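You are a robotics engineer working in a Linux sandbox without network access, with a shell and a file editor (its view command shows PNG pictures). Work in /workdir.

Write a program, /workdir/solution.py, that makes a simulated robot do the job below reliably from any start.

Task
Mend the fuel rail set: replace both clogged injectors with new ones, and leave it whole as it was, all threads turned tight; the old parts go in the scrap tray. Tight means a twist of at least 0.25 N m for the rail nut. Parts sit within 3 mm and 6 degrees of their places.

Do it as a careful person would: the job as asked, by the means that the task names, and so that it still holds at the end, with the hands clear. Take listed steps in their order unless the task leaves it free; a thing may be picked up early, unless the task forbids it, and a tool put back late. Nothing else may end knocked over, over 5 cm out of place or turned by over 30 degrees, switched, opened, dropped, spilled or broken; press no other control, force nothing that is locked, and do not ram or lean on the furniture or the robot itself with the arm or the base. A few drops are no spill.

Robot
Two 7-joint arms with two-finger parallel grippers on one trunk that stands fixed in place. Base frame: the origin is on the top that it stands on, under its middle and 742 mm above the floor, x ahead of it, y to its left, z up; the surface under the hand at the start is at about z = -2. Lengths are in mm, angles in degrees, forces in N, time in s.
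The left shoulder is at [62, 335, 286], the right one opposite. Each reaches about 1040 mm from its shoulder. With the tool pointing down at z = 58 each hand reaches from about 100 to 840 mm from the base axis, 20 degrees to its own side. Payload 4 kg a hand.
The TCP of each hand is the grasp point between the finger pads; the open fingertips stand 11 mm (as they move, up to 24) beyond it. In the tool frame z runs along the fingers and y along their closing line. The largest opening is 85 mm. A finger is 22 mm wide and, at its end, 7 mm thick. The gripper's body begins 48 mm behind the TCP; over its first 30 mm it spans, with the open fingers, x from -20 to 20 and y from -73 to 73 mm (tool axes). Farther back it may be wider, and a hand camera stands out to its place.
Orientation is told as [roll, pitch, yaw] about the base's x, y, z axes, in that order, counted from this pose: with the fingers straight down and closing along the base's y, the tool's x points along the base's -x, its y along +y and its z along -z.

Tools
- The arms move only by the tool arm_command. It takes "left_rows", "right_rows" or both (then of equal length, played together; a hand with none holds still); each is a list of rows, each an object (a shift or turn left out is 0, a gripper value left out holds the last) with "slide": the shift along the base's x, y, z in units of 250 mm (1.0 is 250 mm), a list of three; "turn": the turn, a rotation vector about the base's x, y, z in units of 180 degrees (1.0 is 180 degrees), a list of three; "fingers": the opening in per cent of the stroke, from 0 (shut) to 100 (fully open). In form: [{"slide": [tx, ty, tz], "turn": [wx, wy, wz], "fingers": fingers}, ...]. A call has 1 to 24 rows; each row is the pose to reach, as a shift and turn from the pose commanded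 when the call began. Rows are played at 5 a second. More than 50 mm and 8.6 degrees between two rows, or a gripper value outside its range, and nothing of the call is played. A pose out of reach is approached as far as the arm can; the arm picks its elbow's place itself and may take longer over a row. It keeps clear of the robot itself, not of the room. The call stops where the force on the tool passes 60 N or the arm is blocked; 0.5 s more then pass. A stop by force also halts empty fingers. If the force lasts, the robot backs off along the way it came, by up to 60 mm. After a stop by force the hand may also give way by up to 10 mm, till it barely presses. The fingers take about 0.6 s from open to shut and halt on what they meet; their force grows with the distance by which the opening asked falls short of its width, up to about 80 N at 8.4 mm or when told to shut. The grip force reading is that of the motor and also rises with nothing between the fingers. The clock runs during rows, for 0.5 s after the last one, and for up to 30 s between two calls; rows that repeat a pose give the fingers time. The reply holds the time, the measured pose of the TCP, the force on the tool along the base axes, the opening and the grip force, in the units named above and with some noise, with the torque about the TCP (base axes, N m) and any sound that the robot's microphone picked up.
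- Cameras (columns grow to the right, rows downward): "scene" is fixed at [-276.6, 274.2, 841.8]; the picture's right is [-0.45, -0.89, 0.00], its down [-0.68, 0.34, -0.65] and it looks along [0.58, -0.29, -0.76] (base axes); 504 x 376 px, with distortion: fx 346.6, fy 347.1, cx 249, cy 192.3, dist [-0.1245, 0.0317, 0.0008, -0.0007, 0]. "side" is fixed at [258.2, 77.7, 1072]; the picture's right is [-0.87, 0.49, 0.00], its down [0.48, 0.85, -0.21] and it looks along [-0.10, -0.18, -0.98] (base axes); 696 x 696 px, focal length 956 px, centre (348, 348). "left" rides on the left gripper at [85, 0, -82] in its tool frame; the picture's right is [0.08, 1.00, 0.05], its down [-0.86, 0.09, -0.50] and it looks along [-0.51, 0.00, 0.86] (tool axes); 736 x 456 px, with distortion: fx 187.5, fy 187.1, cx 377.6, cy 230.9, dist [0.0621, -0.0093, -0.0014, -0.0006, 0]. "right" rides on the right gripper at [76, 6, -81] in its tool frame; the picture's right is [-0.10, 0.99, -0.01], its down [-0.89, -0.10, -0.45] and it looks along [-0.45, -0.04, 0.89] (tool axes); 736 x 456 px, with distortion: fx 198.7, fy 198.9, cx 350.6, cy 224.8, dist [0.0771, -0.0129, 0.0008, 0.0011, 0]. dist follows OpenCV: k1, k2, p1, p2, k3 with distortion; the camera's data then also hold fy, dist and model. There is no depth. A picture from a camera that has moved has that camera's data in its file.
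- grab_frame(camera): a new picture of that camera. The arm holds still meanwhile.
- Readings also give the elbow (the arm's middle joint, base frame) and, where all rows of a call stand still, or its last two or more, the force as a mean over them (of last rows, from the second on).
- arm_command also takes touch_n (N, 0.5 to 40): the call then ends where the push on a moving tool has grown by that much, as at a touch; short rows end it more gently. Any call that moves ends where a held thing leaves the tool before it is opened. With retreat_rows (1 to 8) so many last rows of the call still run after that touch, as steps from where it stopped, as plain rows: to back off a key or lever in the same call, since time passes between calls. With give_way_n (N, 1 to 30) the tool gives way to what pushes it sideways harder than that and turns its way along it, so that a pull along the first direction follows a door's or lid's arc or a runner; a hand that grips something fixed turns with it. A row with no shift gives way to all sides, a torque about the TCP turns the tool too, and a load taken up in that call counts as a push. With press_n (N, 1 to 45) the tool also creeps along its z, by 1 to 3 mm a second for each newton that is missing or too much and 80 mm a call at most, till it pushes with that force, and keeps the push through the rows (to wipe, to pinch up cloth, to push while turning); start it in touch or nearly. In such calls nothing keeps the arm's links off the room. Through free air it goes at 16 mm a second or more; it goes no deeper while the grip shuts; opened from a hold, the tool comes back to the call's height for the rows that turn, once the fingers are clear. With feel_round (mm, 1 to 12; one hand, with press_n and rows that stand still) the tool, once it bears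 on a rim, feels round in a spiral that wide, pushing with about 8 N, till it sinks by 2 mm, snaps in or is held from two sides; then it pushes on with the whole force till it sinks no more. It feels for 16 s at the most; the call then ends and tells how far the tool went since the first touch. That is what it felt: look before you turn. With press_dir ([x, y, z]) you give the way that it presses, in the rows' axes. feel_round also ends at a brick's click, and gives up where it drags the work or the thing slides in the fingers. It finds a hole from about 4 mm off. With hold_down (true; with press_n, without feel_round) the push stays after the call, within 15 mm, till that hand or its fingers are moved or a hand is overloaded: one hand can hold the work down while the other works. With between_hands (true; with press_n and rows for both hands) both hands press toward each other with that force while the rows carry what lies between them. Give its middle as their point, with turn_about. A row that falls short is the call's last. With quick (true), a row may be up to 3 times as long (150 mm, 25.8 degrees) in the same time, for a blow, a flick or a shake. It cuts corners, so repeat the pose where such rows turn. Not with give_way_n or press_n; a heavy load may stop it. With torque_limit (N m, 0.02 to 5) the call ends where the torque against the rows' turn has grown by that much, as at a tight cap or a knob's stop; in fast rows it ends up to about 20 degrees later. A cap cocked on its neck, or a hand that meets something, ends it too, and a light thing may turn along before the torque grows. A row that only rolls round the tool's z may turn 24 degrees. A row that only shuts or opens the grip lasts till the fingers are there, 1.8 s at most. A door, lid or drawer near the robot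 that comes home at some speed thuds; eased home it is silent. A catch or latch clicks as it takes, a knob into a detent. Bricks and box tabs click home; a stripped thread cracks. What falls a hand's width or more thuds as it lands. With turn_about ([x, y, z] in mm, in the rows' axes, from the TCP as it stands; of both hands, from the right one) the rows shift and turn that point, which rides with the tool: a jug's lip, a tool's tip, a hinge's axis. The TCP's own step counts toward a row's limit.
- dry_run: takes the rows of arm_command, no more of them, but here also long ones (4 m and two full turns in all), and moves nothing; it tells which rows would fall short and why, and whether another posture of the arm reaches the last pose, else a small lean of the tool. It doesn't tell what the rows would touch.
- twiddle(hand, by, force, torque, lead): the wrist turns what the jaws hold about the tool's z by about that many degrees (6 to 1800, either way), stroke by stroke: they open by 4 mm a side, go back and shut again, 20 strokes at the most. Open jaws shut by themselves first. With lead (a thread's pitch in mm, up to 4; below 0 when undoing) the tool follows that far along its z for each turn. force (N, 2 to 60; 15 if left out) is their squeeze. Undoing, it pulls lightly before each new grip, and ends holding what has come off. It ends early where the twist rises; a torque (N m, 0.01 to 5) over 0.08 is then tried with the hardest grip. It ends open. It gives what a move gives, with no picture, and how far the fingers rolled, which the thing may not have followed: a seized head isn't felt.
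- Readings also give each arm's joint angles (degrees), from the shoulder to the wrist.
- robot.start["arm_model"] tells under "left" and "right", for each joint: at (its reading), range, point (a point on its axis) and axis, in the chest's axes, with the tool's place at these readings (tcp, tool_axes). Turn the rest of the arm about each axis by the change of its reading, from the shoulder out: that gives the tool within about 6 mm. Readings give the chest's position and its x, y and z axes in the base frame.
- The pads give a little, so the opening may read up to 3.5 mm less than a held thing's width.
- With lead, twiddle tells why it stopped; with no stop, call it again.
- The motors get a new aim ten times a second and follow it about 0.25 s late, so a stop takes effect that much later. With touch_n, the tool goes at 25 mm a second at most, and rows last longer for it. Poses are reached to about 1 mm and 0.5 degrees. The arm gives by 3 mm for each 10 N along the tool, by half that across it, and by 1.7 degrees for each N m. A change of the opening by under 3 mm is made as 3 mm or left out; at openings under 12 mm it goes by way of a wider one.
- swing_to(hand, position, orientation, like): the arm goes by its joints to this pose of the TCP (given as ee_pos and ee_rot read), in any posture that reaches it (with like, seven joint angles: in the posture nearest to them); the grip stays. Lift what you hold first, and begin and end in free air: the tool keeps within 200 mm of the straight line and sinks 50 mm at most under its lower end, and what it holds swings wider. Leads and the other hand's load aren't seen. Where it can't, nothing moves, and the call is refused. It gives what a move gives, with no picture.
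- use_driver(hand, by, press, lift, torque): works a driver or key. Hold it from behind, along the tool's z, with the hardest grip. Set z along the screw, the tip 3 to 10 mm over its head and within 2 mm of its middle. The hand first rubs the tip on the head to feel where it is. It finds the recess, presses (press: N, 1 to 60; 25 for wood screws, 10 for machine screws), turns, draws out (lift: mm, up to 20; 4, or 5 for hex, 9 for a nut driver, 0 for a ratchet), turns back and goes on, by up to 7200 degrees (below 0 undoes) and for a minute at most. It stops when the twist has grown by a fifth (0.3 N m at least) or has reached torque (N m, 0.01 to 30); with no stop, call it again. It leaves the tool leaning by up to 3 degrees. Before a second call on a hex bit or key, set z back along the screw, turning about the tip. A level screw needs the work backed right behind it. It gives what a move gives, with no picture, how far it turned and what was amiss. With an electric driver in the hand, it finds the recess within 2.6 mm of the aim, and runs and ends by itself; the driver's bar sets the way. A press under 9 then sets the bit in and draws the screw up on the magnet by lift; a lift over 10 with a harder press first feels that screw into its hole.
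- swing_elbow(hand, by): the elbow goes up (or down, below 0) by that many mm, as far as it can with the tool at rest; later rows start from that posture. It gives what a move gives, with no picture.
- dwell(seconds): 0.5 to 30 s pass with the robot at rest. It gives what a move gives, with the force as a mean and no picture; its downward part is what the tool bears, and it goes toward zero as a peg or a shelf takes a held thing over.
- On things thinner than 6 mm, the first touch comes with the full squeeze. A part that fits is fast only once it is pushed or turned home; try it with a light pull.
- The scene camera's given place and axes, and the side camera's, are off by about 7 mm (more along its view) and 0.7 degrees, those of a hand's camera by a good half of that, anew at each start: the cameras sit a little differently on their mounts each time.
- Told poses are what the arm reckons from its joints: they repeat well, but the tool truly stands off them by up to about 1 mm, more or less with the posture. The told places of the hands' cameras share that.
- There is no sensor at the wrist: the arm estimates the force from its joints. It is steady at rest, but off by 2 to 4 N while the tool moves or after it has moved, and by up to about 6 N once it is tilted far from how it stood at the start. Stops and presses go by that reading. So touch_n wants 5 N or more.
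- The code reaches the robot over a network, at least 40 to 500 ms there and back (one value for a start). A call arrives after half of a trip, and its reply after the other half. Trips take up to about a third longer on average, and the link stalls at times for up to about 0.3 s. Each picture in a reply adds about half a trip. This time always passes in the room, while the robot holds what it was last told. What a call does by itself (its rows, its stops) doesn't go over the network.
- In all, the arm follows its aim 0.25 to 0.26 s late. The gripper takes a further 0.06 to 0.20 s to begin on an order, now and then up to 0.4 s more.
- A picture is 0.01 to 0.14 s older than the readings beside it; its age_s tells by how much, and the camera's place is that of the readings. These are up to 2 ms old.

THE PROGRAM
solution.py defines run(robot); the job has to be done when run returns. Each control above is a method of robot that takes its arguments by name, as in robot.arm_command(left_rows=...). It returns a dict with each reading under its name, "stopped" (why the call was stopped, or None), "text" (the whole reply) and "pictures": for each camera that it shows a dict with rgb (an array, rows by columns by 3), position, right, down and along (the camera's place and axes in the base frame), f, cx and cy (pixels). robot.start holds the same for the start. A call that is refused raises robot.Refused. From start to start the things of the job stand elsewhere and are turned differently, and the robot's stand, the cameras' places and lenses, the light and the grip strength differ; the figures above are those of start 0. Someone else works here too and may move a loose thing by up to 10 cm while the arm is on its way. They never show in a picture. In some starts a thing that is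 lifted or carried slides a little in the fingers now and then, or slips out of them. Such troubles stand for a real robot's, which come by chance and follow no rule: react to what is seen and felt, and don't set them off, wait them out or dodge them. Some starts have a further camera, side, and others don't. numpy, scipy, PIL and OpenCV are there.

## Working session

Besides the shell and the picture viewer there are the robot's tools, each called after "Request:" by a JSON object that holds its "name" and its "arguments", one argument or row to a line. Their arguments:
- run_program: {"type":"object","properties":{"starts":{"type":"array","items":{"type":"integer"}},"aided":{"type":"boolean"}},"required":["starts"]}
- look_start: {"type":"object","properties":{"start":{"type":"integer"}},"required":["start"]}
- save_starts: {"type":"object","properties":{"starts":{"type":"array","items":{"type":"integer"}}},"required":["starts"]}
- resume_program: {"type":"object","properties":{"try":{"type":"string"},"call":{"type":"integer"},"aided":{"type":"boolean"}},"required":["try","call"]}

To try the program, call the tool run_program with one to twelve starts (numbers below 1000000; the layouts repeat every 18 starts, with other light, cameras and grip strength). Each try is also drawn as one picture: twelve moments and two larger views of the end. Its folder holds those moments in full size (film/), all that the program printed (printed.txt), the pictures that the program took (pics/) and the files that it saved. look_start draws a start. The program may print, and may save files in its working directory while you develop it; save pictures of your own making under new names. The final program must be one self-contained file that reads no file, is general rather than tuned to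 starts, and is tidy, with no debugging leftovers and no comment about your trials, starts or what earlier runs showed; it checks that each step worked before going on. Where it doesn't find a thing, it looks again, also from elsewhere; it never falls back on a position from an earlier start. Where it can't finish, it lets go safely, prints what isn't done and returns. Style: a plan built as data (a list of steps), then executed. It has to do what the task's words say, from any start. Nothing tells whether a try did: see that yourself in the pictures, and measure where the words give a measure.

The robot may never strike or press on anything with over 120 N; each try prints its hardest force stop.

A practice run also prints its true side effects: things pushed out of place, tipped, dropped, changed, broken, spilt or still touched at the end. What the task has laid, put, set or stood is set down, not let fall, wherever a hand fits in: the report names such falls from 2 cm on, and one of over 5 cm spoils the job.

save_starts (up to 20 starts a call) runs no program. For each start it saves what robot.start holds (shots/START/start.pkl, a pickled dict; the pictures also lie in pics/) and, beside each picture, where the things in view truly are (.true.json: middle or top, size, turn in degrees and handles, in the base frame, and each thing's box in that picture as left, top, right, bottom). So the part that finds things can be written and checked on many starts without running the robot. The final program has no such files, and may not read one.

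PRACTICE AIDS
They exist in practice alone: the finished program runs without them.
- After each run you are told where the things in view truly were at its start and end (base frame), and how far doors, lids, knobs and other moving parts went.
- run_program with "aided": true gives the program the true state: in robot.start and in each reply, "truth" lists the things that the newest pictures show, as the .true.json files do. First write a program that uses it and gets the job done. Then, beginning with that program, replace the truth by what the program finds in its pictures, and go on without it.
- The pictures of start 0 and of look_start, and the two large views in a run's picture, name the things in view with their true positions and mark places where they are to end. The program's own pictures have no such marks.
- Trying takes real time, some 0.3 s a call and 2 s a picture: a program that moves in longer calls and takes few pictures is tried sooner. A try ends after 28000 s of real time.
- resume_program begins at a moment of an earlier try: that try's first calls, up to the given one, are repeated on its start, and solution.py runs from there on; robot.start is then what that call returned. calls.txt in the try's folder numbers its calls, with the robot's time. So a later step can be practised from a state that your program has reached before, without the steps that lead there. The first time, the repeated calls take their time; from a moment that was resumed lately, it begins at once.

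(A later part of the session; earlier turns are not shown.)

```bash
cd /workdir/dev; cat src/f_things.py src/d_parts.py
```

```text
# ---------------------------------------------------------------- the loose things

WORK_AREA = (-80, 760), (-680, 680)
FAINT_MATCH, GOOD_MATCH = 0.3, 0.55
FIXED = 1e-3


@dataclass(eq=False)
class Grasp:
    """A way to take a thing. `laying` are the tool's axes for setting it down again, unless it then points down.

    Held by its "top" a thing can be mounted, by its "side" handed over; if the hold is "awkward", only set down.
    """
    tool: Pose
    width: float
    hold: str = "top"
    cost: float = 0.0
    laying: np.ndarray = None


def above_table(tool, width, table):
    """A tool pose, drawn back as far as the opened fingertips need to clear the table."""
    lowest = tool(box((-11, 11), (-width / 2 - 13, width / 2 + 13), (fingertip(width),)))[:, 2].min()
    return tool.backed(max(0, table + 1.5 - lowest) / max(-tool.axes[2, 2], 0.1))


@dataclass(eq=False)
class Thing:
    """A loose part with its pose as last seen or left. `home` is where `taker` took it off the set."""
    pose: Pose
    scale: float
    mounted: bool = True
    lost: bool = False
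    home: Pose = None
    taker: Hand = None

    slides, sure_outlines = (FIXED, 3, FIXED, FIXED), 2

    def parts(self, pose=None):
        return (pose or self.pose).place(self.shape, self.scale)

    def middle(self, pose=None):
        return (pose or self.pose)(self.middle_height * self.scale * Z)

    def centred(self, middle, axes):
        """The pose with these axes in which its middle is at a point."""
        return Pose(middle, axes).backed(self.middle_height * self.scale)

    def nudged(self, pose, change):
        """A pose shifted and turned about the thing's middle, in its own axes."""
        pose = Pose(self.middle(pose), pose.axes).nudged(change)
        return self.centred(pose.at, pose.axes)

    def top_grasp(self, facing, pose=None):
        """The grasp along the thing's own z, with the camera toward this heading in the thing's frame."""
        width = self.top_width * self.scale
        return Grasp((pose or self.pose) @ from_above((self.tip_height * self.scale + fingertip(width)) * Z, facing), width)

    def grasps(self, table):
        return [self.top_grasp(facing) for facing in self.facings] if self.pose.axes[2, 2] > 0.7 else self.lying_grasps(table)

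    def homes(self):
        """The poses in which it may go back on the set."""
        return [self.home]

    def find(self, views, near, reach, table):
        """The pose round a place in which it matches the views best, and how well, from 0 to 1."""
        fits = [(pose, match) for pose, match in self.fits(views, near, reach, table) if -8 < self.middle(pose)[2] - table < 175]
        return max(fits, key=lambda fit: fit[1], default=(self.pose, 0.0))

    def seen_at(self, pose):
        """Takes a sighting, unless it only confirms where a hand has left the thing, which is known more exactly."""
        if self.lost or norm(np.vstack(self.parts(pose)) - np.vstack(self.parts())).max() > self.sight_error:
            self.pose, self.lost = pose, False

    def fit_in_hand(self, views, grip):
        """Refines the thing's pose in a hand from views that are given in the tool frame."""
        pivot = upright((fingertip(self.top_width) - 4) * Z)
        spreads, count = (self.slides, self.sure_outlines) if len(views) == 1 else ((2, 2, 5, self.slides[3]), None)

        def slid(x):
            return pivot.nudged((x[0], 0, x[1], 0, x[2], 0)) @ pivot.inverse() @ grip @ upright(ORIGIN, x[3])

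        fits = []
        for start in ((0, sunk, 0, 0, 0) for sunk in (0, 3.5, 7)):
            x, shares = align(views, lambda x: self.outlines(slid(x + start).moved(x[4] * Y))[:count], (*spreads, 0.3))
            fits.append((shares.mean() - start[1] / 200, x + start))
        return slid(max(fits, key=lambda fit: fit[0])[1])


def nut_outlines(pose, scale, faces=(1,)):
    body = [pose(NUT * scale)] if faces != (1,) else []
    return [(tint, [pose(edge * scale)], body) for face in faces for tint, edge in NUT_EDGES[face]]


def dark_spots(view):
    """The pixels in the middle of small dark spots, the darkest first."""
    light = np.log(view.tint("light") + 10)
    depth = np.max([cv2.GaussianBlur(light, (0, 0), 2 * size) - cv2.GaussianBlur(light, (0, 0), size)
                    for size in (1, 1.8, 3.2, 5)], axis=0)
    peaks = (depth == cv2.dilate(depth, np.ones((9, 9)))) & (depth > 0.08) & (view.clear > 0)
    return np.argwhere(peaks)[np.argsort(-depth[peaks]), ::-1]


class Nut(Thing):
    name, shape, facings = "nut", [NUT], dict.fromkeys(range(0, 360, 20), 0)
    middle_height, tip_height, top_width, sight_error = 7.5, 2.5, 24.6, 3.5

    def homes(self):
        return [upright(self.home.at, yaw) for yaw in self.facings]

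    def outlines(self, pose):
        return nut_outlines(pose, self.scale)

    def likeness(self, views, middles, axes):
        """For each place, how much the views show a nut there: a dark hole in an even face with a sharp rim."""
        total = np.zeros(len(middles))
        for view, (side, rings) in itertools.product(views, NUT_RINGS.items()):
            facing = unit(view.camera.at - middles) @ axes[:, 2] * side > 0.25
            pixels = view.project(middles[facing, None] + self.centred(ORIGIN, axes)(rings * self.scale))
            hole, face, inner, outer = np.split(np.log(sample(view.tint("light"), pixels) + 10), 4, axis=1)
            rim, depth = np.minimum(abs(inner - outer), 0.5).mean(1), np.minimum(np.median(face, axis=1) - hole.mean(1), 0.6)
            total[facing] += (rim + depth - 2 * face.std(1)).clip(0) * (sample(view.clear, pixels) > 0.99).all(1)
        return total

    def fit(self, views, pose):
        sights = [unit(view.camera.at - pose.at) @ pose.axes[:, 2] for view in views]
        faces = tuple(side for side in NUT_EDGES if max(np.multiply(sights, side)) > 0.25) or (1,)
        spreads = (2, 2, 2, 10 if abs(pose.axes[2, 2]) < 0.5 else FIXED)

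        def placed(x):
            return self.centred(self.middle(pose) + x[:3], turn(Z * x[3]) @ pose.axes)

        x, shares = align(views, lambda x: nut_outlines(placed(x), self.scale, faces), spreads, (4, 3, 2.5, 2.5))
        return placed(x), shares.mean()

    def fits(self, views, near, reach, table):
        """Fits at the likeliest places: upright close by, or on either face or on its edge wherever a hole may be seen."""
        def behind_spots(heights):
            places = np.vstack([view.hit(spots, table + height) for view, spots in zip(views, holes) if len(spots)
                                for height in heights] + [near])
            return places[norm((places - near)[:, :2]) <= reach]

        holes, half = [dark_spots(view)[:150] for view in views], self.middle_height * self.scale
        flat, upended = behind_spots(np.arange(9, 170, 2.5)) - half * Z, behind_spots((8, 10, 12, 14, 16))
        close_by = near + box(np.arange(-9, 10), np.arange(-9, 10), np.arange(-10, 11, 2))
        trials = [(close_by, np.eye(3)), (flat, np.eye(3)), (flat, DOWN)]
        trials += [(upended + side * half * axes[:, 2], axes) for side in (-1, 1)
                   for axes in (turn(Z * yaw) @ turn(Y * 90) for yaw in range(0, 360, 15))]
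        guesses = []
        for middles, axes in trials:
            likeness = self.likeness(views, middles, axes)
            for _ in range(2):
                middle = middles[likeness.argmax()]
                guesses.append((likeness.max(), self.centred(middle, axes)))
                likeness[norm(middles - middle) < 20] = 0
        return [self.fit(views, pose) for likeness, pose in sorted(guesses, key=lambda guess: -guess[0])[:8] if likeness > 0.2]

    def lying_grasps(self, table):
        """Across it with a leaning tool, which then leans the other way to roll it toward upright."""
        axis, width = self.pose.axes[:, 2], self.top_width * self.scale
        lean, ways = (30, [heading(axis)]) if axis[2] > -0.7 else (40, range(0, 360, 30))
        grasps = []
        for way, facing in itertools.product(ways, (0, 180)):
            tool, leaning = from_above(self.middle(), way + facing), turn(Z * way) @ Y * lean
            grasps.append(Grasp(above_table(tool.turned(leaning).backed(fingertip(width) - 6), width, table), width,
                                "awkward", laying=tool.turned(-leaning).axes))
        return grasps


def rail_outlines(pose, scale, covers=()):
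    valve = pose.place(RAIL_VALVE, scale)
    return [("blue", pose.place([RAIL_TUBE, *RAIL_EARS, *RAIL_CUPS], scale), [*valve, *covers]), ("any", valve, [])]


def blue_streak(views, height, shortest):
    """The middle and direction of the long blue patch at this height, and its length; None without one."""
    chart = Chart(*WORK_AREA, height, 2.5)
    blue = cv2.dilate(np.uint8(chart.votes(views, lambda view: view.mask("blue")) > 0.55), np.ones((7, 7)))
    for pose, (length, width) in map(rectangle, chart.patches(blue, 16 * shortest)):
        if length > shortest and width < max(70, length / 4.5):
            return pose, length
    return None


class Rail(Thing):
    name, shape, facings = "rail", RAIL, {0: 0, 180: 0}
    middle_height, tip_height, top_width, sight_error = 22.0, 8.0, 22.0, 5.0

    def outlines(self, pose):
        return rail_outlines(pose, self.scale)

    def overlap(self, views, pose):
        return overlap(views, *self.outlines(pose)[0])

    def fit(self, views, pose):
        """Where it comes out nearly level, on its cups or on its side, it is fitted as level."""
        def refined(pose, turns, *reaches):
            x, shares = align(views, lambda x: self.outlines(self.nudged(pose, x)), (8, 5, 5, *turns), *reaches)
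            return self.nudged(pose, x), shares

        pose, shares = refined(pose, (10, 3, 3), (12, 8, 6, 4, 3, 2.5))
        upward = np.round(pose.axes[2] * 0.6)
        if upward.any() and abs(pose.axes[2, 0]) < 0.04 and angle_between(pose.axes[2], upward) < 12:
            level = self.centred(self.middle(pose), turn(np.degrees(np.cross(pose.axes @ upward, Z))) @ pose.axes)
            pose, shares = refined(level, FIXED + 2 * abs(upward))
        return pose, 0.6 * self.overlap(views, pose) + shares @ (0.3, 0.1)

    def fits(self, views, near, reach, table):
        """Fits from where it was, and from the ends of the blue streak in each view and in all of them together."""
        way, sightings = self.pose.axes[:, 0], []
        for view, streak in ((view, blue_streak([view], near[2], 140)) for view in views):
            if streak:
                pose, length = streak
                way = pose.axes[:, 0] * np.copysign(1, pose.axes[:, 0] @ way)
                sightings.append([(view, pose.at + end * way * length / 2) for end in (-1, 1)])
        guesses = []
        for group in [[ends] for ends in sightings] + [sightings] * (len(sightings) > 1):
            first, last = map(crossing, zip(*group))
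            along, spare = unit(last - first), norm(last - first) / 2 - 178 * self.scale
            guesses += [self.centred((first + last) / 2 + shift * along, axes_from(along, Z)[:, (2, 0, 1)] @ turn(X * roll))
                        for roll in range(0, 360, 90) for shift in (-spare, 0, spare)]
        guesses.sort(key=lambda pose: -self.overlap(views, pose))
        likeliest = max((self.fit(views, pose) for pose in [self.pose] + guesses[:3]), key=lambda fit: fit[1])
        return [likeliest] + [self.fit(views, self.nudged(likeliest[0], (0, 0, 0, roll, 0, 0))) for roll in (90, 180, 270)]

    def lying_grasps(self, table):
        """Across the tube, between two cups or over one, so that its middle stays free for the other hand."""
        down = self.pose.axes[:, 1] * np.copysign(1, -self.pose.axes[2, 1])
        grasps = []
        for (x, low, cost), end, facing in itertools.product(((36, 0, 0), (72, 13, 0.5)), (-1, 1), (-1, 1)):
            width = (31 - low) * self.scale
            tool = Pose(self.pose(np.array([end * x, 0, (31 + low) / 2]) * self.scale), axes_from(down, self.pose.axes[:, 0] * facing))
            grasps.append(Grasp(above_table(tool.backed(fingertip(width) - 8), width, table), width, "side", cost))
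        return grasps


@dataclass(eq=False)
class Injector(Thing):
    tint: str = "green"

    name, shape, facings = "injector", INJECTOR, {facing: (wrap(facing + 90) / 60) ** 2 for facing in range(0, 360, 15)}
    middle_height, tip_height, top_width, sight_error = 39.0, 55.0, 12.8, 0.0
    slides, sure_outlines = (FIXED, 3, 5, 10), 1

    def outlines(self, pose):
        body, ends = pose.place(INJECTOR_BODY, self.scale), pose.place(INJECTOR_ENDS, self.scale)
        return [(self.tint, body, ends + pose.place(INJECTOR_SOCKET, self.scale)), ("any", ends, body),
                ("line", pose.place(INJECTOR_RINGS, self.scale), body + ends)]

    def overlap(self, views, pose=None):
        return overlap(views, *self.outlines(pose or self.pose)[0])

    def fit(self, views, pose):
        x, shares = align(views, lambda x: self.outlines(self.nudged(pose, x)), (4, 4, 4, 5, 5, 20))
        pose = self.nudged(pose, x)
        return pose, 0.6 * self.overlap(views, pose) + shares @ (0.2, 0.1, 0.1)

    def best_fits(self, views, guesses, count):
        """Fits from so many of the likeliest guesses that differ clearly."""
        different = []
        for guess in sorted(guesses, key=lambda pose: -self.overlap(views, pose)):
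            if len(different) < count and all(norm(guess.way_to(other)[1]) > 35 for other in different):
                different.append(guess)
        return [self.fit(views, guess) for guess in different]

    def rolled_fits(self, views, pose):
        return self.best_fits(views, [pose @ upright(ORIGIN, roll) for roll in range(0, 360, 15)], 2)

    def fits(self, views, near, reach, table):
        """Fits at the nearest patch of its colour, whichever way it lies or stands there."""
        chart, sightings = Chart.around(near, reach + 30, 1.5), []
        for view in views:
            patches = chart.patches(chart.votes([view], lambda view: view.mask(self.tint)) > 0.5, 150, 2500)
            middles = [patch.mean(0) for patch in patches if norm(patch.mean(0) - near) < reach]
            sightings += [(view, middle) for middle in sorted(middles, key=lambda middle: norm(middle - near))[:1]]
        if not sightings:
            return []
        middle, rests = crossing(sightings), [turn(Y * 90) @ turn(Z * roll) for roll in (10, 170, 270)] + [np.eye(3)]
        fits = self.best_fits(views, [self.centred(middle + 2 * axes[:, 1], axes)
                                      for axes in (turn(Z * yaw) @ rest for yaw in range(0, 360, 15) for rest in rests)], 4)
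        likeliest = max(fits, key=lambda fit: fit[1])[0]
        return fits + [fit for end_for_end in (0, 180)
                       for fit in self.rolled_fits(views, self.nudged(likeliest, (0, 0, 0, 0, end_for_end, 0)))]

    def lying_grasps(self, table):
        """Across the nozzle end or, where that is cramped, elsewhere."""
        axis = self.pose.axes[:, 2]
        across, grasps = unit(np.cross(axis, Z)), []
        down, levelling = np.cross(axis, across), tilted(self.pose.axes, 90) @ self.pose.axes.T
        for (hold, height, width, closing, cost), pitch, lean, facing in itertools.product(
                [("side", 12, 17.8, across, 0), ("side", 17.5, 19.8, across, 0.7),
                 ("awkward", 62, 12.8, across, 0.5), ("awkward", 32, 63.5, axis, 0.5)],
                (0, -13, 13, -26, 26, -39, 39), (0, -9, 9), (-1, 1)):
            along = np.cross(closing, down)
            axes = turn(along * lean) @ turn(closing * pitch) @ axes_from(down, along * facing)
            spot, width = self.pose((height + 0.12 * pitch * (closing is across)) * self.scale * Z), width * self.scale
            tool = above_table(Pose(spot, axes).backed(fingertip(width) - 8), width, table)
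            grasps.append(Grasp(tool, width, hold, cost + (pitch / 30) ** 2 + (lean / 8) ** 2, levelling @ axes))
        return grasps
# ---------------------------------------------------------------- the parts' shapes

# The manifold's frame: on the table between the studs, x along the row, y toward the plenum.
SEATS, STUDS = (-108, -36, 36, 108), (-158, 158)
SEAT_HEIGHT, RAIL_HEIGHT, NUT_HEIGHT, STUD_TOP = 45.4, 100.0, 131.0, 143.0
MANIFOLD = ([box((-176, 176), (-25, 25), (0, 42)), rod((-130, 103, 38), (125, 103, 38), 27),
             box((124, 130), (75, 131), (0, 68))]
            + [rod((x, 0, 43), (x, 0, 58), 14) for x in SEATS]
            + [rod((x, 26, 24), (x, 84, 40), 15) for x in SEATS]
            + [part + (x, 0, 0) for x in STUDS for part in (
                box((-20, 20), (-50, 50), (0, 4)), box((-6, 6), (-45, 45), (4, 8)),
                rod((0, 0, 43), (0, 0, 126), 10), rod((0, 0, 126), (0, 0, STUD_TOP), 3))])

# The rail, from the middle of its cups' rims.
RAIL_TUBE = np.vstack([box((-129, 129), (-11, 11), (13, 29)), box((-129, 129), (-9, 9), (31,))])
RAIL_EARS = [part for x in STUDS for part in (box((0.81 * x, x), (-7.8, 7.8), (26, 31)),
                                              lathe((26, 11), (31, 11)) + (x, 0, 0))]
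RAIL_CUPS = [lathe((0, 10.3), (13, 10.3)) + (x, 0, 0) for x in SEATS]
RAIL_VALVE = [lathe((31, 6.5), (35.5, 6.5), sides=6), lathe((35.5, 4.7), (45.5, 4.7))]
RAIL = [RAIL_TUBE, *RAIL_EARS, *RAIL_CUPS, *RAIL_VALVE]

# A nut, from the boss on its underside. Its faces are told by their edges, and by rings (z, radius) that lie
# in the hole, on the face, inside the rim and outside it.
NUT = lathe((0, 8.7), (3.5, 12.5), (15, 12.5))
NUT_EDGES = {1: [("any", lathe((15, 11.8))), ("dark", lathe((15, 4.1)))],
             -1: [("any", lathe((3.5, 12))), ("any", lathe((0, 8.7))), ("dark", lathe((0, 4.1)))]}
NUT_RINGS = {1: lathe((15, 2.5), (15, 8), (15, 10), (15, 14), sides=16),
             -1: lathe((0, 2.5), (0, 6.7), (3.5, 10.5), (3.5, 14.5), sides=16)}

# An injector, from the tip of its nozzle, with the connector toward -y.
CONNECTOR = Pose(46.0 * Z, turn(X * 23.5))
INJECTOR_BODY = [lathe((23, 9.9), (50.8, 9.9), (54, 7.5)), CONNECTOR(box((-6.9, 6.9), (-19, -6), (-4.4, 4.4)))]
INJECTOR_ENDS = [lathe((0.5, 5), (3, 6.5), (13.5, 6.5)), lathe((13.5, 8.9), (23, 8.9)),
                 lathe((54, 6.4), (61, 6.4), (64, 4.3))]
INJECTOR_RINGS = [lathe((7.8, 6.8)), lathe((59.5, 6.7))]
INJECTOR_SOCKET = [CONNECTOR(box((-5.5, 5.5), (-19.4, -18.4), (-4, 4)))]
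INJECTOR = INJECTOR_BODY + INJECTOR_ENDS

# The spares holder, from the table under its middle.
HOLDER = [box((-24, 24), (-59, 59), (0, 4))] + [lathe((4, 14), (21, 14)) + (0, y, 0) for y in (-32, 32)]

TRAY_HEIGHT = 36.0

# The leaflet's stand, from the middle of its front edge; x runs from -1 to 1 over its width.
LEAFLET = np.vstack([box((-1, 1), (-8, 215), (0,)), box((-1, 1), (150, 215), (297,))])
LEAFLET_LEAN, LEAFLET_WIDTH = 28.0, 430.0
```

```bash
cd /workdir/dev; cat src/g_bench.py src/b_robot_model.py; cat mock.py; cat mall.sh
```

```text
# ---------------------------------------------------------------- the bench

def find_set(views):
    """The manifold's frame and the scale of the set, from the mounted rail; None if it isn't seen."""
    rough = blue_streak(views, RAIL_HEIGHT + 20, 250)
    if rough is None:
        return None
    pose = rough[0] if rough[0].axes[0, 1] > 0 else rough[0].turned(Z * 180)

    def rail(x):
        return pose.nudged((*x[:3], 0, 0, x[3])) @ upright(-22 * x[4] * Z)

    def shape(x):
        nuts = [rail(x)(np.array([stud, 0, 32]) * x[4]) for stud in STUDS]
        return rail_outlines(rail(x), x[4], [nut + NUT * x[4] for nut in nuts])[:1] + [
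            outline for nut in nuts for outline in nut_outlines(upright(nut), x[4])]

    fits = []
    for start in ((0, 0, 0, 0, scale) for scale in (0.92, 0.97, 1.02, 1.07)):
        x, shares = align(views, lambda x: shape(x + start), (8, 5, 8, 2, 0.04))
        fits.append((shares[0] + shares[1:].mean(), x + start))
    x = max(fits, key=lambda fit: fit[0])[1]
    return rail(x) @ upright(-RAIL_HEIGHT * x[4] * Z), x[4]


def find_tray(views, table):
    """The scrap tray's pose and its half sides and height; None if it isn't seen."""
    chart, rim = (Chart(*WORK_AREA, table + height, 2.5) for height in (0, TRAY_HEIGHT))
    red = np.minimum(*(level.votes(views, lambda view: view.mask("red")) for level in (chart, rim)))
    for pose, size in map(rectangle, chart.patches(red > 0.55, 6000, 40000)):
        if size[0] < 1.5 * size[1]:
            start = np.array([0, 0, 0, size[0] / 2 + 1, size[1] / 2 + 1, TRAY_HEIGHT])

            def tray(x):
                return pose.nudged((x[0], x[1], 0, 0, 0, x[2]))

            def shape(x):
                return [("red", [tray(x)(box((-x[3], x[3]), (-x[4], x[4]), (0, x[5])))], [])]

            x = start + align(views, lambda x: shape(x + start), (8, 8, 5, 8, 8, 3), (8, 6, 4, 3, 3))[0]
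            return tray(x), x[3:]
    return None


def find_holder(views, frame, scale):
    """The pose of the spares holder, a black plate with two pale sockets beside the manifold; None if it isn't seen."""
    places = frame(box(np.r_[-360:-190:3, 190:360:3], np.arange(-90, 90, 3), (0,)))
    plate = np.vstack([box((-19, 19), np.linspace(-54, 54, 6), (4,)), box((-8, 8), (-54, 54), (4,))])
    sockets = np.vstack([lathe((21, 10.5), sides=6) + (0, y, 0) for y in (-32, 32)])
    around = np.vstack([box((-29, 29), np.linspace(-54, 54, 4), (0,)), box((-12, 12), (-64, 64), (0,))])
    contrasts = contrast(views, places, np.vstack([sockets, around]) * scale @ frame.axes.T, plate * scale @ frame.axes.T)
    if contrasts.max() < 0.35:
        return None

    def holder(x):
        return Pose(places[contrasts.argmax()] + (*x, 0), frame.axes)

    def shape(x):
        plate, *sockets = holder(x).place(HOLDER, scale)
        return [("dark", [plate], sockets), ("light", sockets, [])]

    return holder(align(views, shape, (3, 3), (3, 2.5, 2))[0])


def find_leaflet(views, frame):
    """The space that the leaflet takes up behind the manifold, from print that two views both show.

    If too little of it is matched, that is all the space in which it may stand.
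    """
    sheet = frame @ Pose(180 * Y, turn(X * (90 - LEAFLET_LEAN)))
    grid = sheet(Chart((-450, 450), (0, 340), 0, 1.0).points)
    sift, features, points = cv2.SIFT_create(contrastThreshold=0.02), [], []
    for view in views:
        pixels = view.project(grid)
        clear = cv2.erode(np.uint8(sample(view.clear, pixels) > 0.99), np.ones((9, 9)))
        spots, descriptors = sift.detectAndCompute(np.uint8(sample(view.tint("light"), pixels).clip(0, 255)), clear)
        if len(spots) > 2:
            rays = unit([grid[round(spot.pt[1]), round(spot.pt[0])] - view.camera.at for spot in spots])
            features.append((view.camera.at, rays, descriptors))
    for (eye, rays, descriptors), (other_eye, other_rays, others) in itertools.combinations(features, 2):
        for best, second in cv2.BFMatcher().knnMatch(descriptors, others, k=2):
            a, b = rays[best.queryIdx], other_rays[best.trainIdx]
            if best.distance < 0.8 * second.distance and angle_between(a, b) > 8:
                along, other_along, miss = np.linalg.solve(np.column_stack([a, -b, unit(np.cross(a, b))]), other_eye - eye)
                if abs(miss) < 6 and min(along, other_along) > 0:
                    points.append(eye + along * a)
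    points = np.array([point for point in points if 15 < frame.local(point)[2] < 320]).reshape(-1, 3)
    best = np.zeros((0, 3))
    for yaw, foot in itertools.product(range(-24, 25), range(100, 320, 3)):
        stand = frame @ upright(foot * Y, yaw)
        local = stand.local(points)
        on_sheet = local[abs(local[:, 1] - local[:, 2] * np.tan(np.radians(LEAFLET_LEAN))) < 6]
        if len(on_sheet) > len(best):
            best, pose = on_sheet, stand
    if len(best) < 25:
        return (frame @ upright(125 * Y))(LEAFLET * (400, 1, 1))
    left, right = np.percentile(best[:, 0], (0.5, 99.5))
    half = max((right - left) / 2 + 35, LEAFLET_WIDTH - (right - left) / 2)
    return (pose @ upright((left + right) / 2 * X))(LEAFLET * (half, 1, 1))


def plain_table(views, chart):
    """Which points of a chart the views show as bare table: even, and of the colour that most of it has."""
    def plain(view):
        logs = np.log(cv2.GaussianBlur(view.rgb, (0, 0), 1.5) + 10)
        hues = logs - logs.mean(2, keepdims=True)
        pixels = view.project(chart.points[view.shows(chart.points)]).astype(int)
        usual = np.median(hues[pixels[:, 1], pixels[:, 0]], axis=0) if len(pixels) else ORIGIN
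        even = cv2.morphologyEx(logs.mean(2), cv2.MORPH_GRADIENT, np.ones((5, 5))) < 0.15
        return (even & (norm(hues - usual) < 0.08)) & view.clear

    return chart.votes(views, plain) > 0.6


def green_places(views, table):
    """Places on the table where the views agree that something green lies or stands, the likeliest first."""
    places = []
    for height in (10, 38):
        chart = Chart(*WORK_AREA, table + height, 2.5)
        votes = chart.votes(views, lambda view: view.mask("green"))
        places += [(len(patch) * level, patch.mean(0)) for level in (0.3, 0.6) for patch in chart.patches(votes > level, 100, 2500)]
    chosen = []
    for _, place in sorted(places, key=lambda place: -place[0]):
        if all(norm((place - other)[:2]) > 28 for other in chosen):
            chosen.append(place)
    return chosen


def find_spares(views, table, scale):
    """The loose new injectors, the likeliest first."""
    spares = []
    for place in green_places(views, table)[:5]:
        patch = place + box((-8, 0, 8), (-8, 0, 8), (0,))
        showing = [view for view in views if sample(view.mask("green"), view.project(patch)).mean() > 0.15]
        spare = Injector(upright(place), scale, mounted=False)
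        spare.pose, match = spare.find(showing, place, 30, table)
        if match > FAINT_MATCH and all(norm(spare.middle() - other.middle()) > 18 for other in spares):
            spares.append(spare)
    return spares


class Bench:
    """What is known about the table and the things on it."""

    def __init__(self, views):
        found = find_set(views)
        if found is None:
            raise Trouble("the fuel rail is not in view")
        self.frame, self.scale = found
        self.rail = Rail(self.spot(0, RAIL_HEIGHT), self.scale)
        self.nuts = [Nut(self.spot(x, NUT_HEIGHT), self.scale) for x in STUDS]
        self.studs = [nut.pose.at for nut in self.nuts]
        self.seated = [Injector(self.spot(x, SEAT_HEIGHT), self.scale) for x in SEATS]
        self.leaflet = find_leaflet(views, self.frame)
        views = [view.without([self.leaflet] + self.rail.parts()) for view in views]
        self.clogged_seats = self.find_clogged(views)
        for seat in self.clogged_seats:
            self.seated[seat].tint = "brown"
        views = [view.without(part for injector in self.seated for part in injector.parts()) for view in views]
        self.tray, self.tray_size = find_tray(views, self.table) or (None, None)
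        self.spares = find_spares(views, self.table, self.scale)[:2]
        if self.tray is None or len(self.spares) < 2:
            raise Trouble("the scrap tray or a new injector is not in view")
        views = [view.without(self.frame.place(MANIFOLD, self.scale)) for view in views]
        self.holder = find_holder(views, self.frame, self.scale)
        self.chart = Chart((60, 700), (-620, 620), self.table, 5)
        self.bare = plain_table(views, self.chart) & (abs(self.frame.local(self.chart.points)[..., :2]) < (550, 380)).all(2)
        self.things = [self.rail, *self.nuts, *self.seated, *self.spares]

    def find_clogged(self, views):
        """The two seats whose injectors are not green."""
        greens = np.array([injector.overlap(views) for injector in self.seated])
        order = np.argsort(greens)
        if greens[order[2]] < 0.15 + greens[order[1]]:
            raise Trouble("the clogged injectors cannot be told from the good ones")
        return sorted(order[:2])

    @property
    def table(self):
        return self.frame.at[2]

    def spot(self, x, height):
        return self.frame @ upright(np.array([x, 0, height]) * self.scale)

    def fit_to_studs(self):
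        """Takes the manifold's frame from where the studs were seen to come through the rail's ears."""
        first, second = self.studs
        self.scale = norm(second - first) / (STUDS[1] - STUDS[0])
        self.frame = upright((first + second) / 2 - NUT_HEIGHT * self.scale * Z, heading(second - first))
        self.rail.pose = self.spot(0, RAIL_HEIGHT)
        for injector, x in zip(self.seated, SEATS):
            injector.pose = injector.home = self.spot(x, SEAT_HEIGHT)
        for thing in self.things:
            thing.scale = self.scale

    def tray_parts(self):
        a, b, height = self.tray_size
        walls = [wall * (sign, sign, 1) for sign in (-1, 1)
                 for wall in (box((a - 6, a), (-b, b), (0, height)), box((-a, a), (b - 6, b), (0, height)))]
        return self.tray.place(walls)

    def is_in_tray(self, thing):
        return (abs(self.tray.local(thing.middle())) < self.tray_size + (-8, -8, 20)).all()

    def parts(self, leave_out):
        """All that stands on the table."""
        return (self.frame.place(MANIFOLD, self.scale) + [self.leaflet] + self.tray_parts()
                + (self.holder.place(HOLDER, self.scale) if self.holder else [])
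                + [part for thing in self.things if thing not in leave_out and not thing.lost for part in thing.parts()])

    def free_room(self, leave_out):
        """A function that tells how far points are from anything that is not bare table."""
        def cells(points):
            return ((points - self.chart.points[0, 0]) / self.chart.step)[..., 1::-1]

        free = np.pad(np.uint8(self.bare)[1:-1, 1:-1], 1)
        for part in self.parts(leave_out) + STAND_PARTS:
            paint(free, cells(part), 0)
        room = cv2.distanceTransform(free, cv2.DIST_L2, 5) * self.chart.step
        return lambda points: sample(room, cells(points))
# ---------------------------------------------------------------- the robot's shape

OPEN = 85.3
SHOULDER = np.array([60.0, 330.0, 285.6])
UPPER_ARM, FOREARM, HAND_LENGTH = 420.8, 314.4, 309.5
JOINTS_EASY = np.array([(-120, 120), (-60, 90), (-1, 1), (25, 134), (-100, 100), (28, 100), (-110, 110)])
JOINTS_POSSIBLE = np.array([(-165, 165), (-110, 120), (-2, 2), (10, 142), (-150, 150), (12, 113), (-150, 150)])
JOINT_LEVERS = np.array([1, 1, 0, 0.8, 0.5, 0.6, 0.25])
WRIST_PARTS = [lathe((-135, 40), (-350, 50), sides=12), box((30, 74), (-47, 47), (-170, -133)),
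               box((30, 115), (-24, 24), (-128, -68))]
STAND_PARTS = ([lathe((-15, 60), (135, 60)), box((-115, 0), (-36, 36), (85, 135)), rod((-20, 0, 100), (-100, 0, 750), 32)]
               + [part + SHOULDER * (1, side, 0) for side in (-1, 1)
                  for part in (box((-52, 52), (-52, 52), (-15, 6)), lathe((0, 48), (200, 48), (250, 58), (335, 58)))])


def fingertip(gap):
    """How far the fingertips stand beyond the TCP at this opening."""
    return np.sqrt(57.15 ** 2 - (gap / 2 - 5.4) ** 2) - 32.3


def gripper_parts(gap):
    """The gripper as convex parts in the tool frame."""
    h, t = gap / 2, fingertip(gap)
    knuckle = box((-13.5, 13.5), (h + 21, h + 31), (t - 55, t - 46))
    hinge = box((-19.5, 19.5), (h + 1, h + 13), (t - 50, t - 39))
    finger = [box((-11, 11), (h, h + 7), (t - 38, t)),
              box((-7.5, 7.5), (h + 6, h + 14), (t - 42, t - 5)),
              np.vstack([knuckle, hinge * (0.7, 1, 1)]),
              np.vstack([knuckle, box((-13.5, 13.5), (50, 63 + h / 8), (-68 - h / 2, -60 - h / 2))]),
              np.vstack([hinge, box((-19.5, 19.5), (7, 19), (-83, -72))])]
    return finger + [part * (1, -1, 1) for part in finger] + [lathe((-56, 30), (-73, 40), (-135, 40), sides=12)]


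@functools.lru_cache(maxsize=None)
def hand_points(gap):
    """Points all over the gripper, its camera and the wrist, in the tool frame."""
    return np.vstack([wireframe(gripper_parts(gap), 12), wireframe(WRIST_PARTS, 30)])


def joints_for(side, tool):
    """The joint angles that give a tool pose with the elbow up (side: 1 left, -1 right)."""
    wrist = tool.backed(HAND_LENGTH).at - SHOULDER * (1, side, 1)
    bend = np.arccos(np.clip((wrist @ wrist - UPPER_ARM ** 2 - FOREARM ** 2) / (2 * UPPER_ARM * FOREARM), -1, 1))
    lean = np.arctan2(norm(wrist[:2]), wrist[2]) - np.arctan2(FOREARM * np.sin(bend), UPPER_ARM + FOREARM * np.cos(bend))
    m = (turn(Z * heading(wrist)) @ turn(Y * np.degrees(lean + bend))).T @ tool.axes * (-1, -1, 1)
    rest = [lean, 0, bend, side * np.arctan2(m[1, 2], m[0, 2]), np.arccos(np.clip(m[2, 2], -1, 1)),
            side * np.arctan2(m[2, 1], -m[2, 0])]
    return np.array([-side * heading(wrist), *np.degrees(rest)])


def tool_for(side, joints):
    """The inverse of joints_for."""
    upper = turn(Z * -side * joints[0]) @ turn(Y * joints[1])
    fore = upper @ turn(Y * joints[3])
    axes = fore @ turn(Z * side * joints[4]) @ turn(Y * joints[5]) @ turn(Z * (side * joints[6] + 180))
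    wrist = SHOULDER * (1, side, 1) + UPPER_ARM * upper[:, 2] + FOREARM * fore[:, 2]
    return Pose(wrist + HAND_LENGTH * axes[:, 2], axes)


def elbow_for(side, tool):
    joints = joints_for(side, tool)
    return SHOULDER * (1, side, 1) + turn(Z * -side * joints[0]) @ turn(Y * joints[1]) @ (UPPER_ARM * Z)


def strain(side, tool):
    """0 for an easy posture, 1 more for each joint that is close to its end, infinite out of reach."""
    shares = ((joints_for(side, tool)[:, None] - JOINTS_EASY) / (JOINTS_POSSIBLE - JOINTS_EASY)).max(1).clip(0)
    return np.inf if shares.max() > 1 else float(shares @ shares)
"""kinematic dry run of the plan: planner + python errors only"""
import glob,sys,time,pickle
for _f in sorted(glob.glob('/workdir/dev/src/[a-y]*.py')): exec(compile(open(_f).read(),_f,'exec'))
from truth import truth,start
np.set_printoptions(precision=1,suppress=True,linewidth=200)
G=dict(v=False)
def caller(n=2): return sys._getframe(n)
def local(name):
    f=sys._getframe(1)
    while f and name not in f.f_locals: f=f.f_back
    return f and f.f_locals[name]
class R:
    class Refused(Exception): pass
    def __init__(s,i):
        s.start=start(i%18); s.r={k:v for k,v in s.start.items() if k!='pictures'}; s.t=0; s.notes=[]
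        s.p={n:Pose(np.array(s.r[n+'_ee_pos']),Rotation.from_euler('xyz',s.r[n+'_ee_rot'],degrees=True).as_matrix()@DOWN) for n in ('left','right')}
    def put(s,n,p):
        sd=1 if n=='left' else -1; s.p[n]=p
        s.r.update({n+'_ee_pos':p.at,n+'_ee_rot':Rotation.from_matrix(p.axes@DOWN).as_euler('xyz',degrees=True),n+'_joint angles':joints_for(sd,p),n+'_elbow':elbow_for(sd,p),'stopped':None,'text':'heard: snap'}); return dict(s.r)
    def arm_command(s,**k):
        for n in ('left','right'):
            if n+'_rows' in k:
                rows=k[n+'_rows']; assert 1<=len(rows)<=24,len(rows); s.t+=len(rows)/5+.8; p0=last=s.p[n]
                for r in rows:
                    p=p0.moved(np.multiply(r.get('slide',ORIGIN),250)).turned(np.multiply(r.get('turn',ORIGIN),180)); a,b=last.way_to(p); last=p
                    assert norm(a)<=50 and (norm(b)<=8.6 or norm(b)<=24 and norm(np.cross(b,p.axes[:,2]))<.5),(a,b)
                    if 'fingers' in r: s.r[n+'_finger_gap']=r['fingers']*.85 or local('width') or local('grasp').width; s.t+=.6
                return s.put(n,p)
    def dry_run(s,**k): return dict(text='every row is in reach')
    def swing_to(s,hand,position,orientation,like):
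        s.t+=10; s.notes.append('SWING(%s)'%local('title')); return s.put(hand,Pose(np.array(position),Rotation.from_euler('xyz',orientation,degrees=True).as_matrix()@DOWN))
    def swing_elbow(s,**k): s.notes.append('ELBOW'); return dict(s.r)
    def twiddle(s,**k): s.t+=12; return dict(s.r,stopped='torque asked')
class FV:
    def __init__(s,h): s.camera=h.pose@h.mount
    def without(s,p): return s
    def seen_from(s,p): return s
Hand.view=lambda s,p:FV(s); Hand.look=lambda s:FV(s); true_camera_shift=lambda v:ORIGIN
def feel(s,v,*a,**k):
    c=caller().f_code.co_name; L=caller().f_locals
    d={'park':18,'lower_home':L.get('above'),'take_off_nut':0,'unscrew':0}.get(c)
    s.shift(v if d is None else unit(v)*d,3); return d is not None
Hand.feel=feel; Hand.push=property(lambda s:G.get('push',0)); Hand.is_held_down=lambda s:caller().f_code.co_name not in('take_off_nut','unscrew')
_shift=Hand.shift
def shift(s,v,*a,**k):
    c=caller().f_code.co_name
    if c=='press': G['push']=30*(v[2]<0); s.snapped=True; return False
    return _shift(s,v,*a,**k)
Hand.shift=shift
_roll=Hand.roll
def roll(s,*a,**k): _roll(s,*a,**k); return 'torque_limit' in k and caller().f_code.co_name=='screw_on_nut' and local('_')>1900
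Hand.roll=roll
def find(s,*a):
    if isinstance(s,Nut) and s.mounted: return upright(s.home.at if s.home else s.pose.at).moved(-8*Z*(local('title').startswith('screw'))),1.
    return s.pose,1.
for c in (Nut,Rail,Injector): c.find=find; c.fit=lambda s,v,p:(p,1.)
Thing.fit_in_hand=lambda s,v,g:g; align=lambda v,sh,sp,*a:(sh(np.zeros(len(sp))),(np.zeros(len(sp)),np.ones(3)))[1]; Injector.overlap=lambda *a:float(caller().f_code.co_name in('look_at_seat','<lambda>'))
find_tray=lambda v,t:(G['b'].tray,G['b'].tray_size)
def binit(s,views):
    G['b']=s; i=G['i']; rng=np.random.default_rng(i); T=truth(i%18); g=lambda n:[t for t in T if t['name']==n]
    r=g('fuel rail')[0]; s.scale=sc=r['size'][0]/339; s.frame=upright([*r['centre'][:2],r['centre'][2]-123*sc],r['yaw']); z=s.table
    s.rail=Rail(s.spot(0,RAIL_HEIGHT),sc); s.nuts=[Nut(s.spot(x,NUT_HEIGHT),sc) for x in STUDS]; s.studs=[n.pose.at for n in s.nuts]; s.seated=[Injector(s.spot(x,SEAT_HEIGHT),sc) for x in SEATS]
    l=min(g('leaflet'),key=lambda t:t['centre'][0]); s.leaflet=(upright([*l['centre'][:2],z],l['yaw'])@upright(-l['size'][1]/2*Y))(LEAFLET*(l['size'][0]/2+35,1,1))
    s.clogged_seats=sorted(int(np.argmin([norm(x.middle()-t['centre']) for x in s.seated])) for t in g('clogged injector'))
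    if len(s.clogged_seats)<2 or i>=18: s.clogged_seats=sorted(rng.choice(4,2,False))
    t=g('scrap tray')[0]; s.tray=upright([*t['centre'][:2],z],t['yaw']); s.tray_size=np.array(t['size'])/(2,2,1); s.holder=s.spot(-rng.uniform(250,290),0)
    def lying(c):
        A=turn(Z*rng.uniform(0,360))@turn(Y*90)@turn(Z*rng.choice((10,170))); return Pose(np.array([*c[:2],z+9.9*sc])-A[:,2]*32*sc,A)
    s.spares=[]; s.things=[s.rail,*s.nuts,*s.seated]
    for t in [t for t in g('port injector') if t['centre'][2]<55]:
        S=Solid(s.parts([])+STAND_PARTS)
        while True:
            c=t['centre'] if i<18 else s.frame((rng.uniform(-375,86),rng.uniform(-176,164),0))
            P=max([lying(c) for _ in range(12 if i<18 else 1)],key=lambda P:min(3,S.clearance(np.vstack(P.place(INJECTOR,sc)))))
            if i<18 or S.clearance(np.vstack(P.place(INJECTOR,sc)))>2: break
        if i<18 and t['tilt']<20: P=upright([*t['centre'][:2],z],t['yaw'])
        s.spares.append(Injector(P,sc,False)); s.things.append(s.spares[-1])
    s.chart=Chart((60,700),(-620,620),z,5); s.bare=(abs(s.frame.local(s.chart.points)[...,:2])<(550,380)).all(2)
    if glob.glob('/tmp/bare_%d.pkl'%(i%18)): s.bare=pickle.load(open('/tmp/bare_%d.pkl'%(i%18),'rb'))
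Bench.__init__=binit
_ch=cheapest
def cheapest(options,room_of,*a):
    b=_ch(options,room_of,*a); c=[o[0] for o in options if o[1] is b][0]; f=caller(); f=f.f_back if f.f_code.co_name=='choose' else f
    G['log'].append('%s %s c%.1f r%.0f %s'%(f.f_code.co_name,b[0].name[0] if isinstance(b[0],Hand) else '',c,room_of(b),b[-1].hold if isinstance(b[-1],Grasp) else ''))
    if G['v']: print('     ',G['log'][-1],(b[1][0] if isinstance(b[0],Hand) else b[0]).at,round(angle_between((b[1][0] if isinstance(b[0],Hand) else b[0]).axes[:,2],-Z)))
    if isinstance(b[-1],Grasp) and b[-1].hold!='top' and f.f_locals.get('keep'): G['r'].notes.append('%s:%s r%.0f'%(b[0].name[0],b[-1].hold,room_of(b)))
    return b
exec(open('/workdir/dev/mock_extra.py').read())
if __name__=='__main__':
    G['v']=len(sys.argv)==2
    for i in map(int,sys.argv[1:]):
        r=R(i); G.update(i=i,log=[],r=r); t=time.time(); print(i,end=' ',flush=True); run(r); print('      sim %.0f cpu %.0f'%(r.t,time.time()-t),*r.notes,flush=True)
a=${1:-0}; n=${2:-18}; export OMP_NUM_THREADS=1 OPENBLAS_NUM_THREADS=1
(python3 mock.py $(seq $a $((a+n/2-1))) > /tmp/m1 2>&1 &  python3 mock.py $(seq $((a+n/2)) $((a+n-1))) > /tmp/m2 2>&1; wait); cat /tmp/m1 /tmp/m2 | grep -v "^Trouble\|^Not done" | sed -z 's/The fuel rail set is mended.\n */ok /g' | cut -c1-200
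```

```bash
cd /workdir; ls runs | tail -16; cat dev/e21.py; cat dev/mock_extra.py | head -60; cat dev/dbg.py; cat dev/lg.sh
```

```text
020_start16
021_start36
021_start37
021_start38
021_start39
021_start40
021_start43
021_start45
021_start46
021_start47
021_start49
021_start50
021_start53
022_start38
022_start40
022_start43
def exp(worker, number):
    nut = worker.bench.nuts[number]
    hand, middle, span = choose_stroke(worker, nut)
    look_at_nut(worker, hand, nut, middle, span)
    def yaw(t):
        hand.look(); log('YAW', t, _cmp(nut, nut.pose).split('|')[1])
    def tz(): return hand.read('wrist_torque')[2]
    def release(t):
        a = tz(); hand.note(hand.robot.dwell(seconds=1), hand.aim); b = tz(); hand.set_gap(hand.gap + PLAY); c = tz(); yaw('%s held %.2f later %.2f free %.2f' % (t, a, b, c))
    Nut.tip_height = 5.5
    grip_nut(worker, hand, nut)
    hand.roll(span, span / 360 * PITCH); regrip_nut(hand, -span); hand.roll(span, span / 360 * PITCH); regrip_nut(hand, -100); hand.roll(100, 0.35)
    for k in range(9):
        if hand.roll(-span, -span / 360 * PITCH, torque_limit=0.25): break
        release('stroke'); hand.roll(span); hand.set_gap(0)
    release('stop')
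    hand.roll(wrap(middle + 60 - heading(hand.aim.axes[:, 0])))
    for limit in (0.35, 0.5, 0.7):
        hand.set_gap(0); s = hand.roll(-40, step=3, torque_limit=limit); release('limit %s %s' % (limit, s))
    hand.roll(wrap(middle - heading(hand.aim.axes[:, 0])))
    for tq in (0.3, 0.4):
        hand.note(hand.robot.twiddle(hand=hand.name, by=60, force=60, torque=tq, lead=PITCH)); yaw('twiddle %s %s' % (tq, hand.readings['stopped']))
    worker.let_go(hand)
PLAN[:] = [PLAN[0], ('a', exp, 0), ('b', exp, 1)]
ATTEMPTS = 1

_se=Hand.search
def search(s,*a):
    t=time.time(); r=_se(s,*a); G['r'].notes.append('S%s/%.0fs'%(r and len(r),time.time()-t)); return r
Hand.search=search

# ---- dev instrumentation
import builtins as _b, pickle as _p, time as _t, sys as _s
np.set_printoptions(precision=2, suppress=True, linewidth=220)
_log = open('log.txt', 'w'); _S = dict(t=0, n=0, calls=0, truth=None)
def log(*a): _b.print('%6.1f #%d' % (_S['t'], _S['calls']), *a, file=_log, flush=True)
def print(*a): log('PRINT', *a); _b.print(*a)
def _who(k=2):
    f = _s._getframe(k); names = []
    while f and len(names) < 3:
        if not f.f_code.co_name.startswith(('_', '<')) and f.f_code.co_name not in ('command',): names.append(f.f_code.co_name)
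        f = f.f_back
    return '<'.join(names)
class _Spy:
    def __init__(s, r): s.r = r; s.start = r.start; s.Refused = r.Refused; _S['truth'] = r.start.get('truth')
    def __getattr__(s, n):
        def _f(**k):
            r = getattr(s.r, n)(**k); _S['calls'] += 1; _S['t'] = r.get('t', _S['t'])
            if n == 'grab_frame': _S['truth'] = r.get('truth'); return r
            if n == 'dry_run':
                if 'every row' not in r['text']: log('   dry', _who(), r['text'][:200].replace('\n', ' | '))
                return r
            for h in ('left', 'right'):
                if h + '_rows' in k or k.get('hand') == h:
                    extra = [l[:110] for l in r['text'].split('\n') if not l.startswith(('left_', 'right_', 'chest', 't:', 'left joints', 'right joints'))]
                    log('  ', h[0].upper(), _who(), np.array(r[h + '_ee_pos']), np.array(r[h + '_ee_rot']), 'g', r[h + '_finger_gap'], 'F', np.round(r[h + '_contact_force']).astype(int), 'T', r[h + '_wrist_torque'][2], 'q', np.round(r[h + '_joint angles']).astype(int), *extra)
            return r
        return _f
_view = Hand.view
def _pp(P): return P and (P.at, P.axes)
def _saving_view(self, picture):
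    v = _view(self, picture); _S['n'] += 1; w = _S.get('w')
    d = dict(picture); d['rgb'] = cv2.imencode('.png', np.asarray(picture['rgb']))[1]
    _p.dump(dict(pic=d, hand=self.name, gap=self.gap, mount=_pp(self.mount), corr=_pp(self.correction), who=_who(), tag=_S.get('tag'), truth=_S['truth'], call=_S['calls'],
                 held={h.name: (h.held.name, _pp(h.grip)) for h in (w.hands if w else []) if h.held}, bench=w and w.bench and (_pp(w.bench.frame), w.bench.scale, [(t.name, _pp(t.pose)) for t in w.bench.things]), lost=w and w.bench and [t.lost for t in w.bench.things],
                 readings={k: x for k, x in self.readings.items() if k.startswith(('left_', 'right_'))}), open('v%03d.pkl' % _S['n'], 'wb'))
    log('   view', _S['n'], self.name, _who())
    return v
Hand.view = _saving_view
def _cmp(thing, pose):
    if pose is None: return 'NONE'
    kind = thing.name.split()[-1]
    c = pose(np.array({'nut': (0, 0, 7.5), 'rail': (0, 0, 23), 'injector': (0, -5, 32)}[kind]) * thing.scale)
    T = [t for t in _S['truth'] or [] if t['name'].endswith(kind)]
    out = '%s yaw %.1f tilt %.1f' % (c.round(1), heading(pose.axes[:, 0]), angle_between(pose.axes[:, 2], Z))
    if T: t = min(T, key=lambda t: norm(c - t['centre'])); out += ' | err %s yaw %s tilt %s' % ((c - t['centre']).round(1), t['yaw'], t['tilt'])
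    return out
def _watch(cls, name):
    f = getattr(cls, name)
    def _g(self, *a, **k):
        t = _t.process_time(); _S['deep'] = _S.get('deep', 0) + 1
        try: r = f(self, *a, **k)
        finally: _S['deep'] -= 1
        if _S['deep']: return r
        if name == 'fit_in_hand':
            h = _s._getframe(1).f_locals.get('taker') or _s._getframe(1).f_locals.get('self')
            log('SEE', self.name, name, _cmp(self, h.pose @ r), 'grip', r.at.round(1), 'chg', *[x.round(1) for x in a[1].way_to(r)], 'cpu %.1f' % (_t.process_time() - t))
        else: log('SEE', self.name, name, 'match %.2f' % r[1], _cmp(self, r[0]), 'cpu %.1f' % (_t.process_time() - t))
        return r
    setattr(cls, name, _g)
for _c in Thing.__subclasses__(): _watch(_c, 'find'); _watch(_c, 'fit'); _watch(_c, 'fit_in_hand')
def _step(title, f):
    def _g(w, *a):
        _S['w'] = w; _S['tag'] = title; log('STEP', title); return f(w, *a)
    return _g
_las = look_at_seat
def look_at_seat(w, inj):
    _las(w, inj); log('SEE seat', _cmp(inj, inj.pose), 'home yaw %.1f' % heading(inj.home.axes[:, 0]))
_run = run
def run(robot):
    PLAN[:] = [(t, _step(t, f), *a) for t, f, *a in PLAN]
    try: _run(_Spy(robot))
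    except Exception:
        import traceback; log('CRASH', traceback.format_exc()); _b.print('CRASH', traceback.format_exc()[-400:])
#!/bin/bash
# lg.sh run from to : compact log lines between call numbers
awk -v a=$2 -v b=$3 '{n=substr($2,2)+0} n>=a && n<=b' /workdir/runs/$1/log.txt | sed 's/  */ /g; s/\[ /[/g; s/ \]/]/g; s/cpu.*//; s/stopped: //; s/^ *[0-9.]* //' | ( [ -z "$Q" ] && sed 's/ q \[[^]]*\]//' || cat ) | cut -c1-${W:-170}
```

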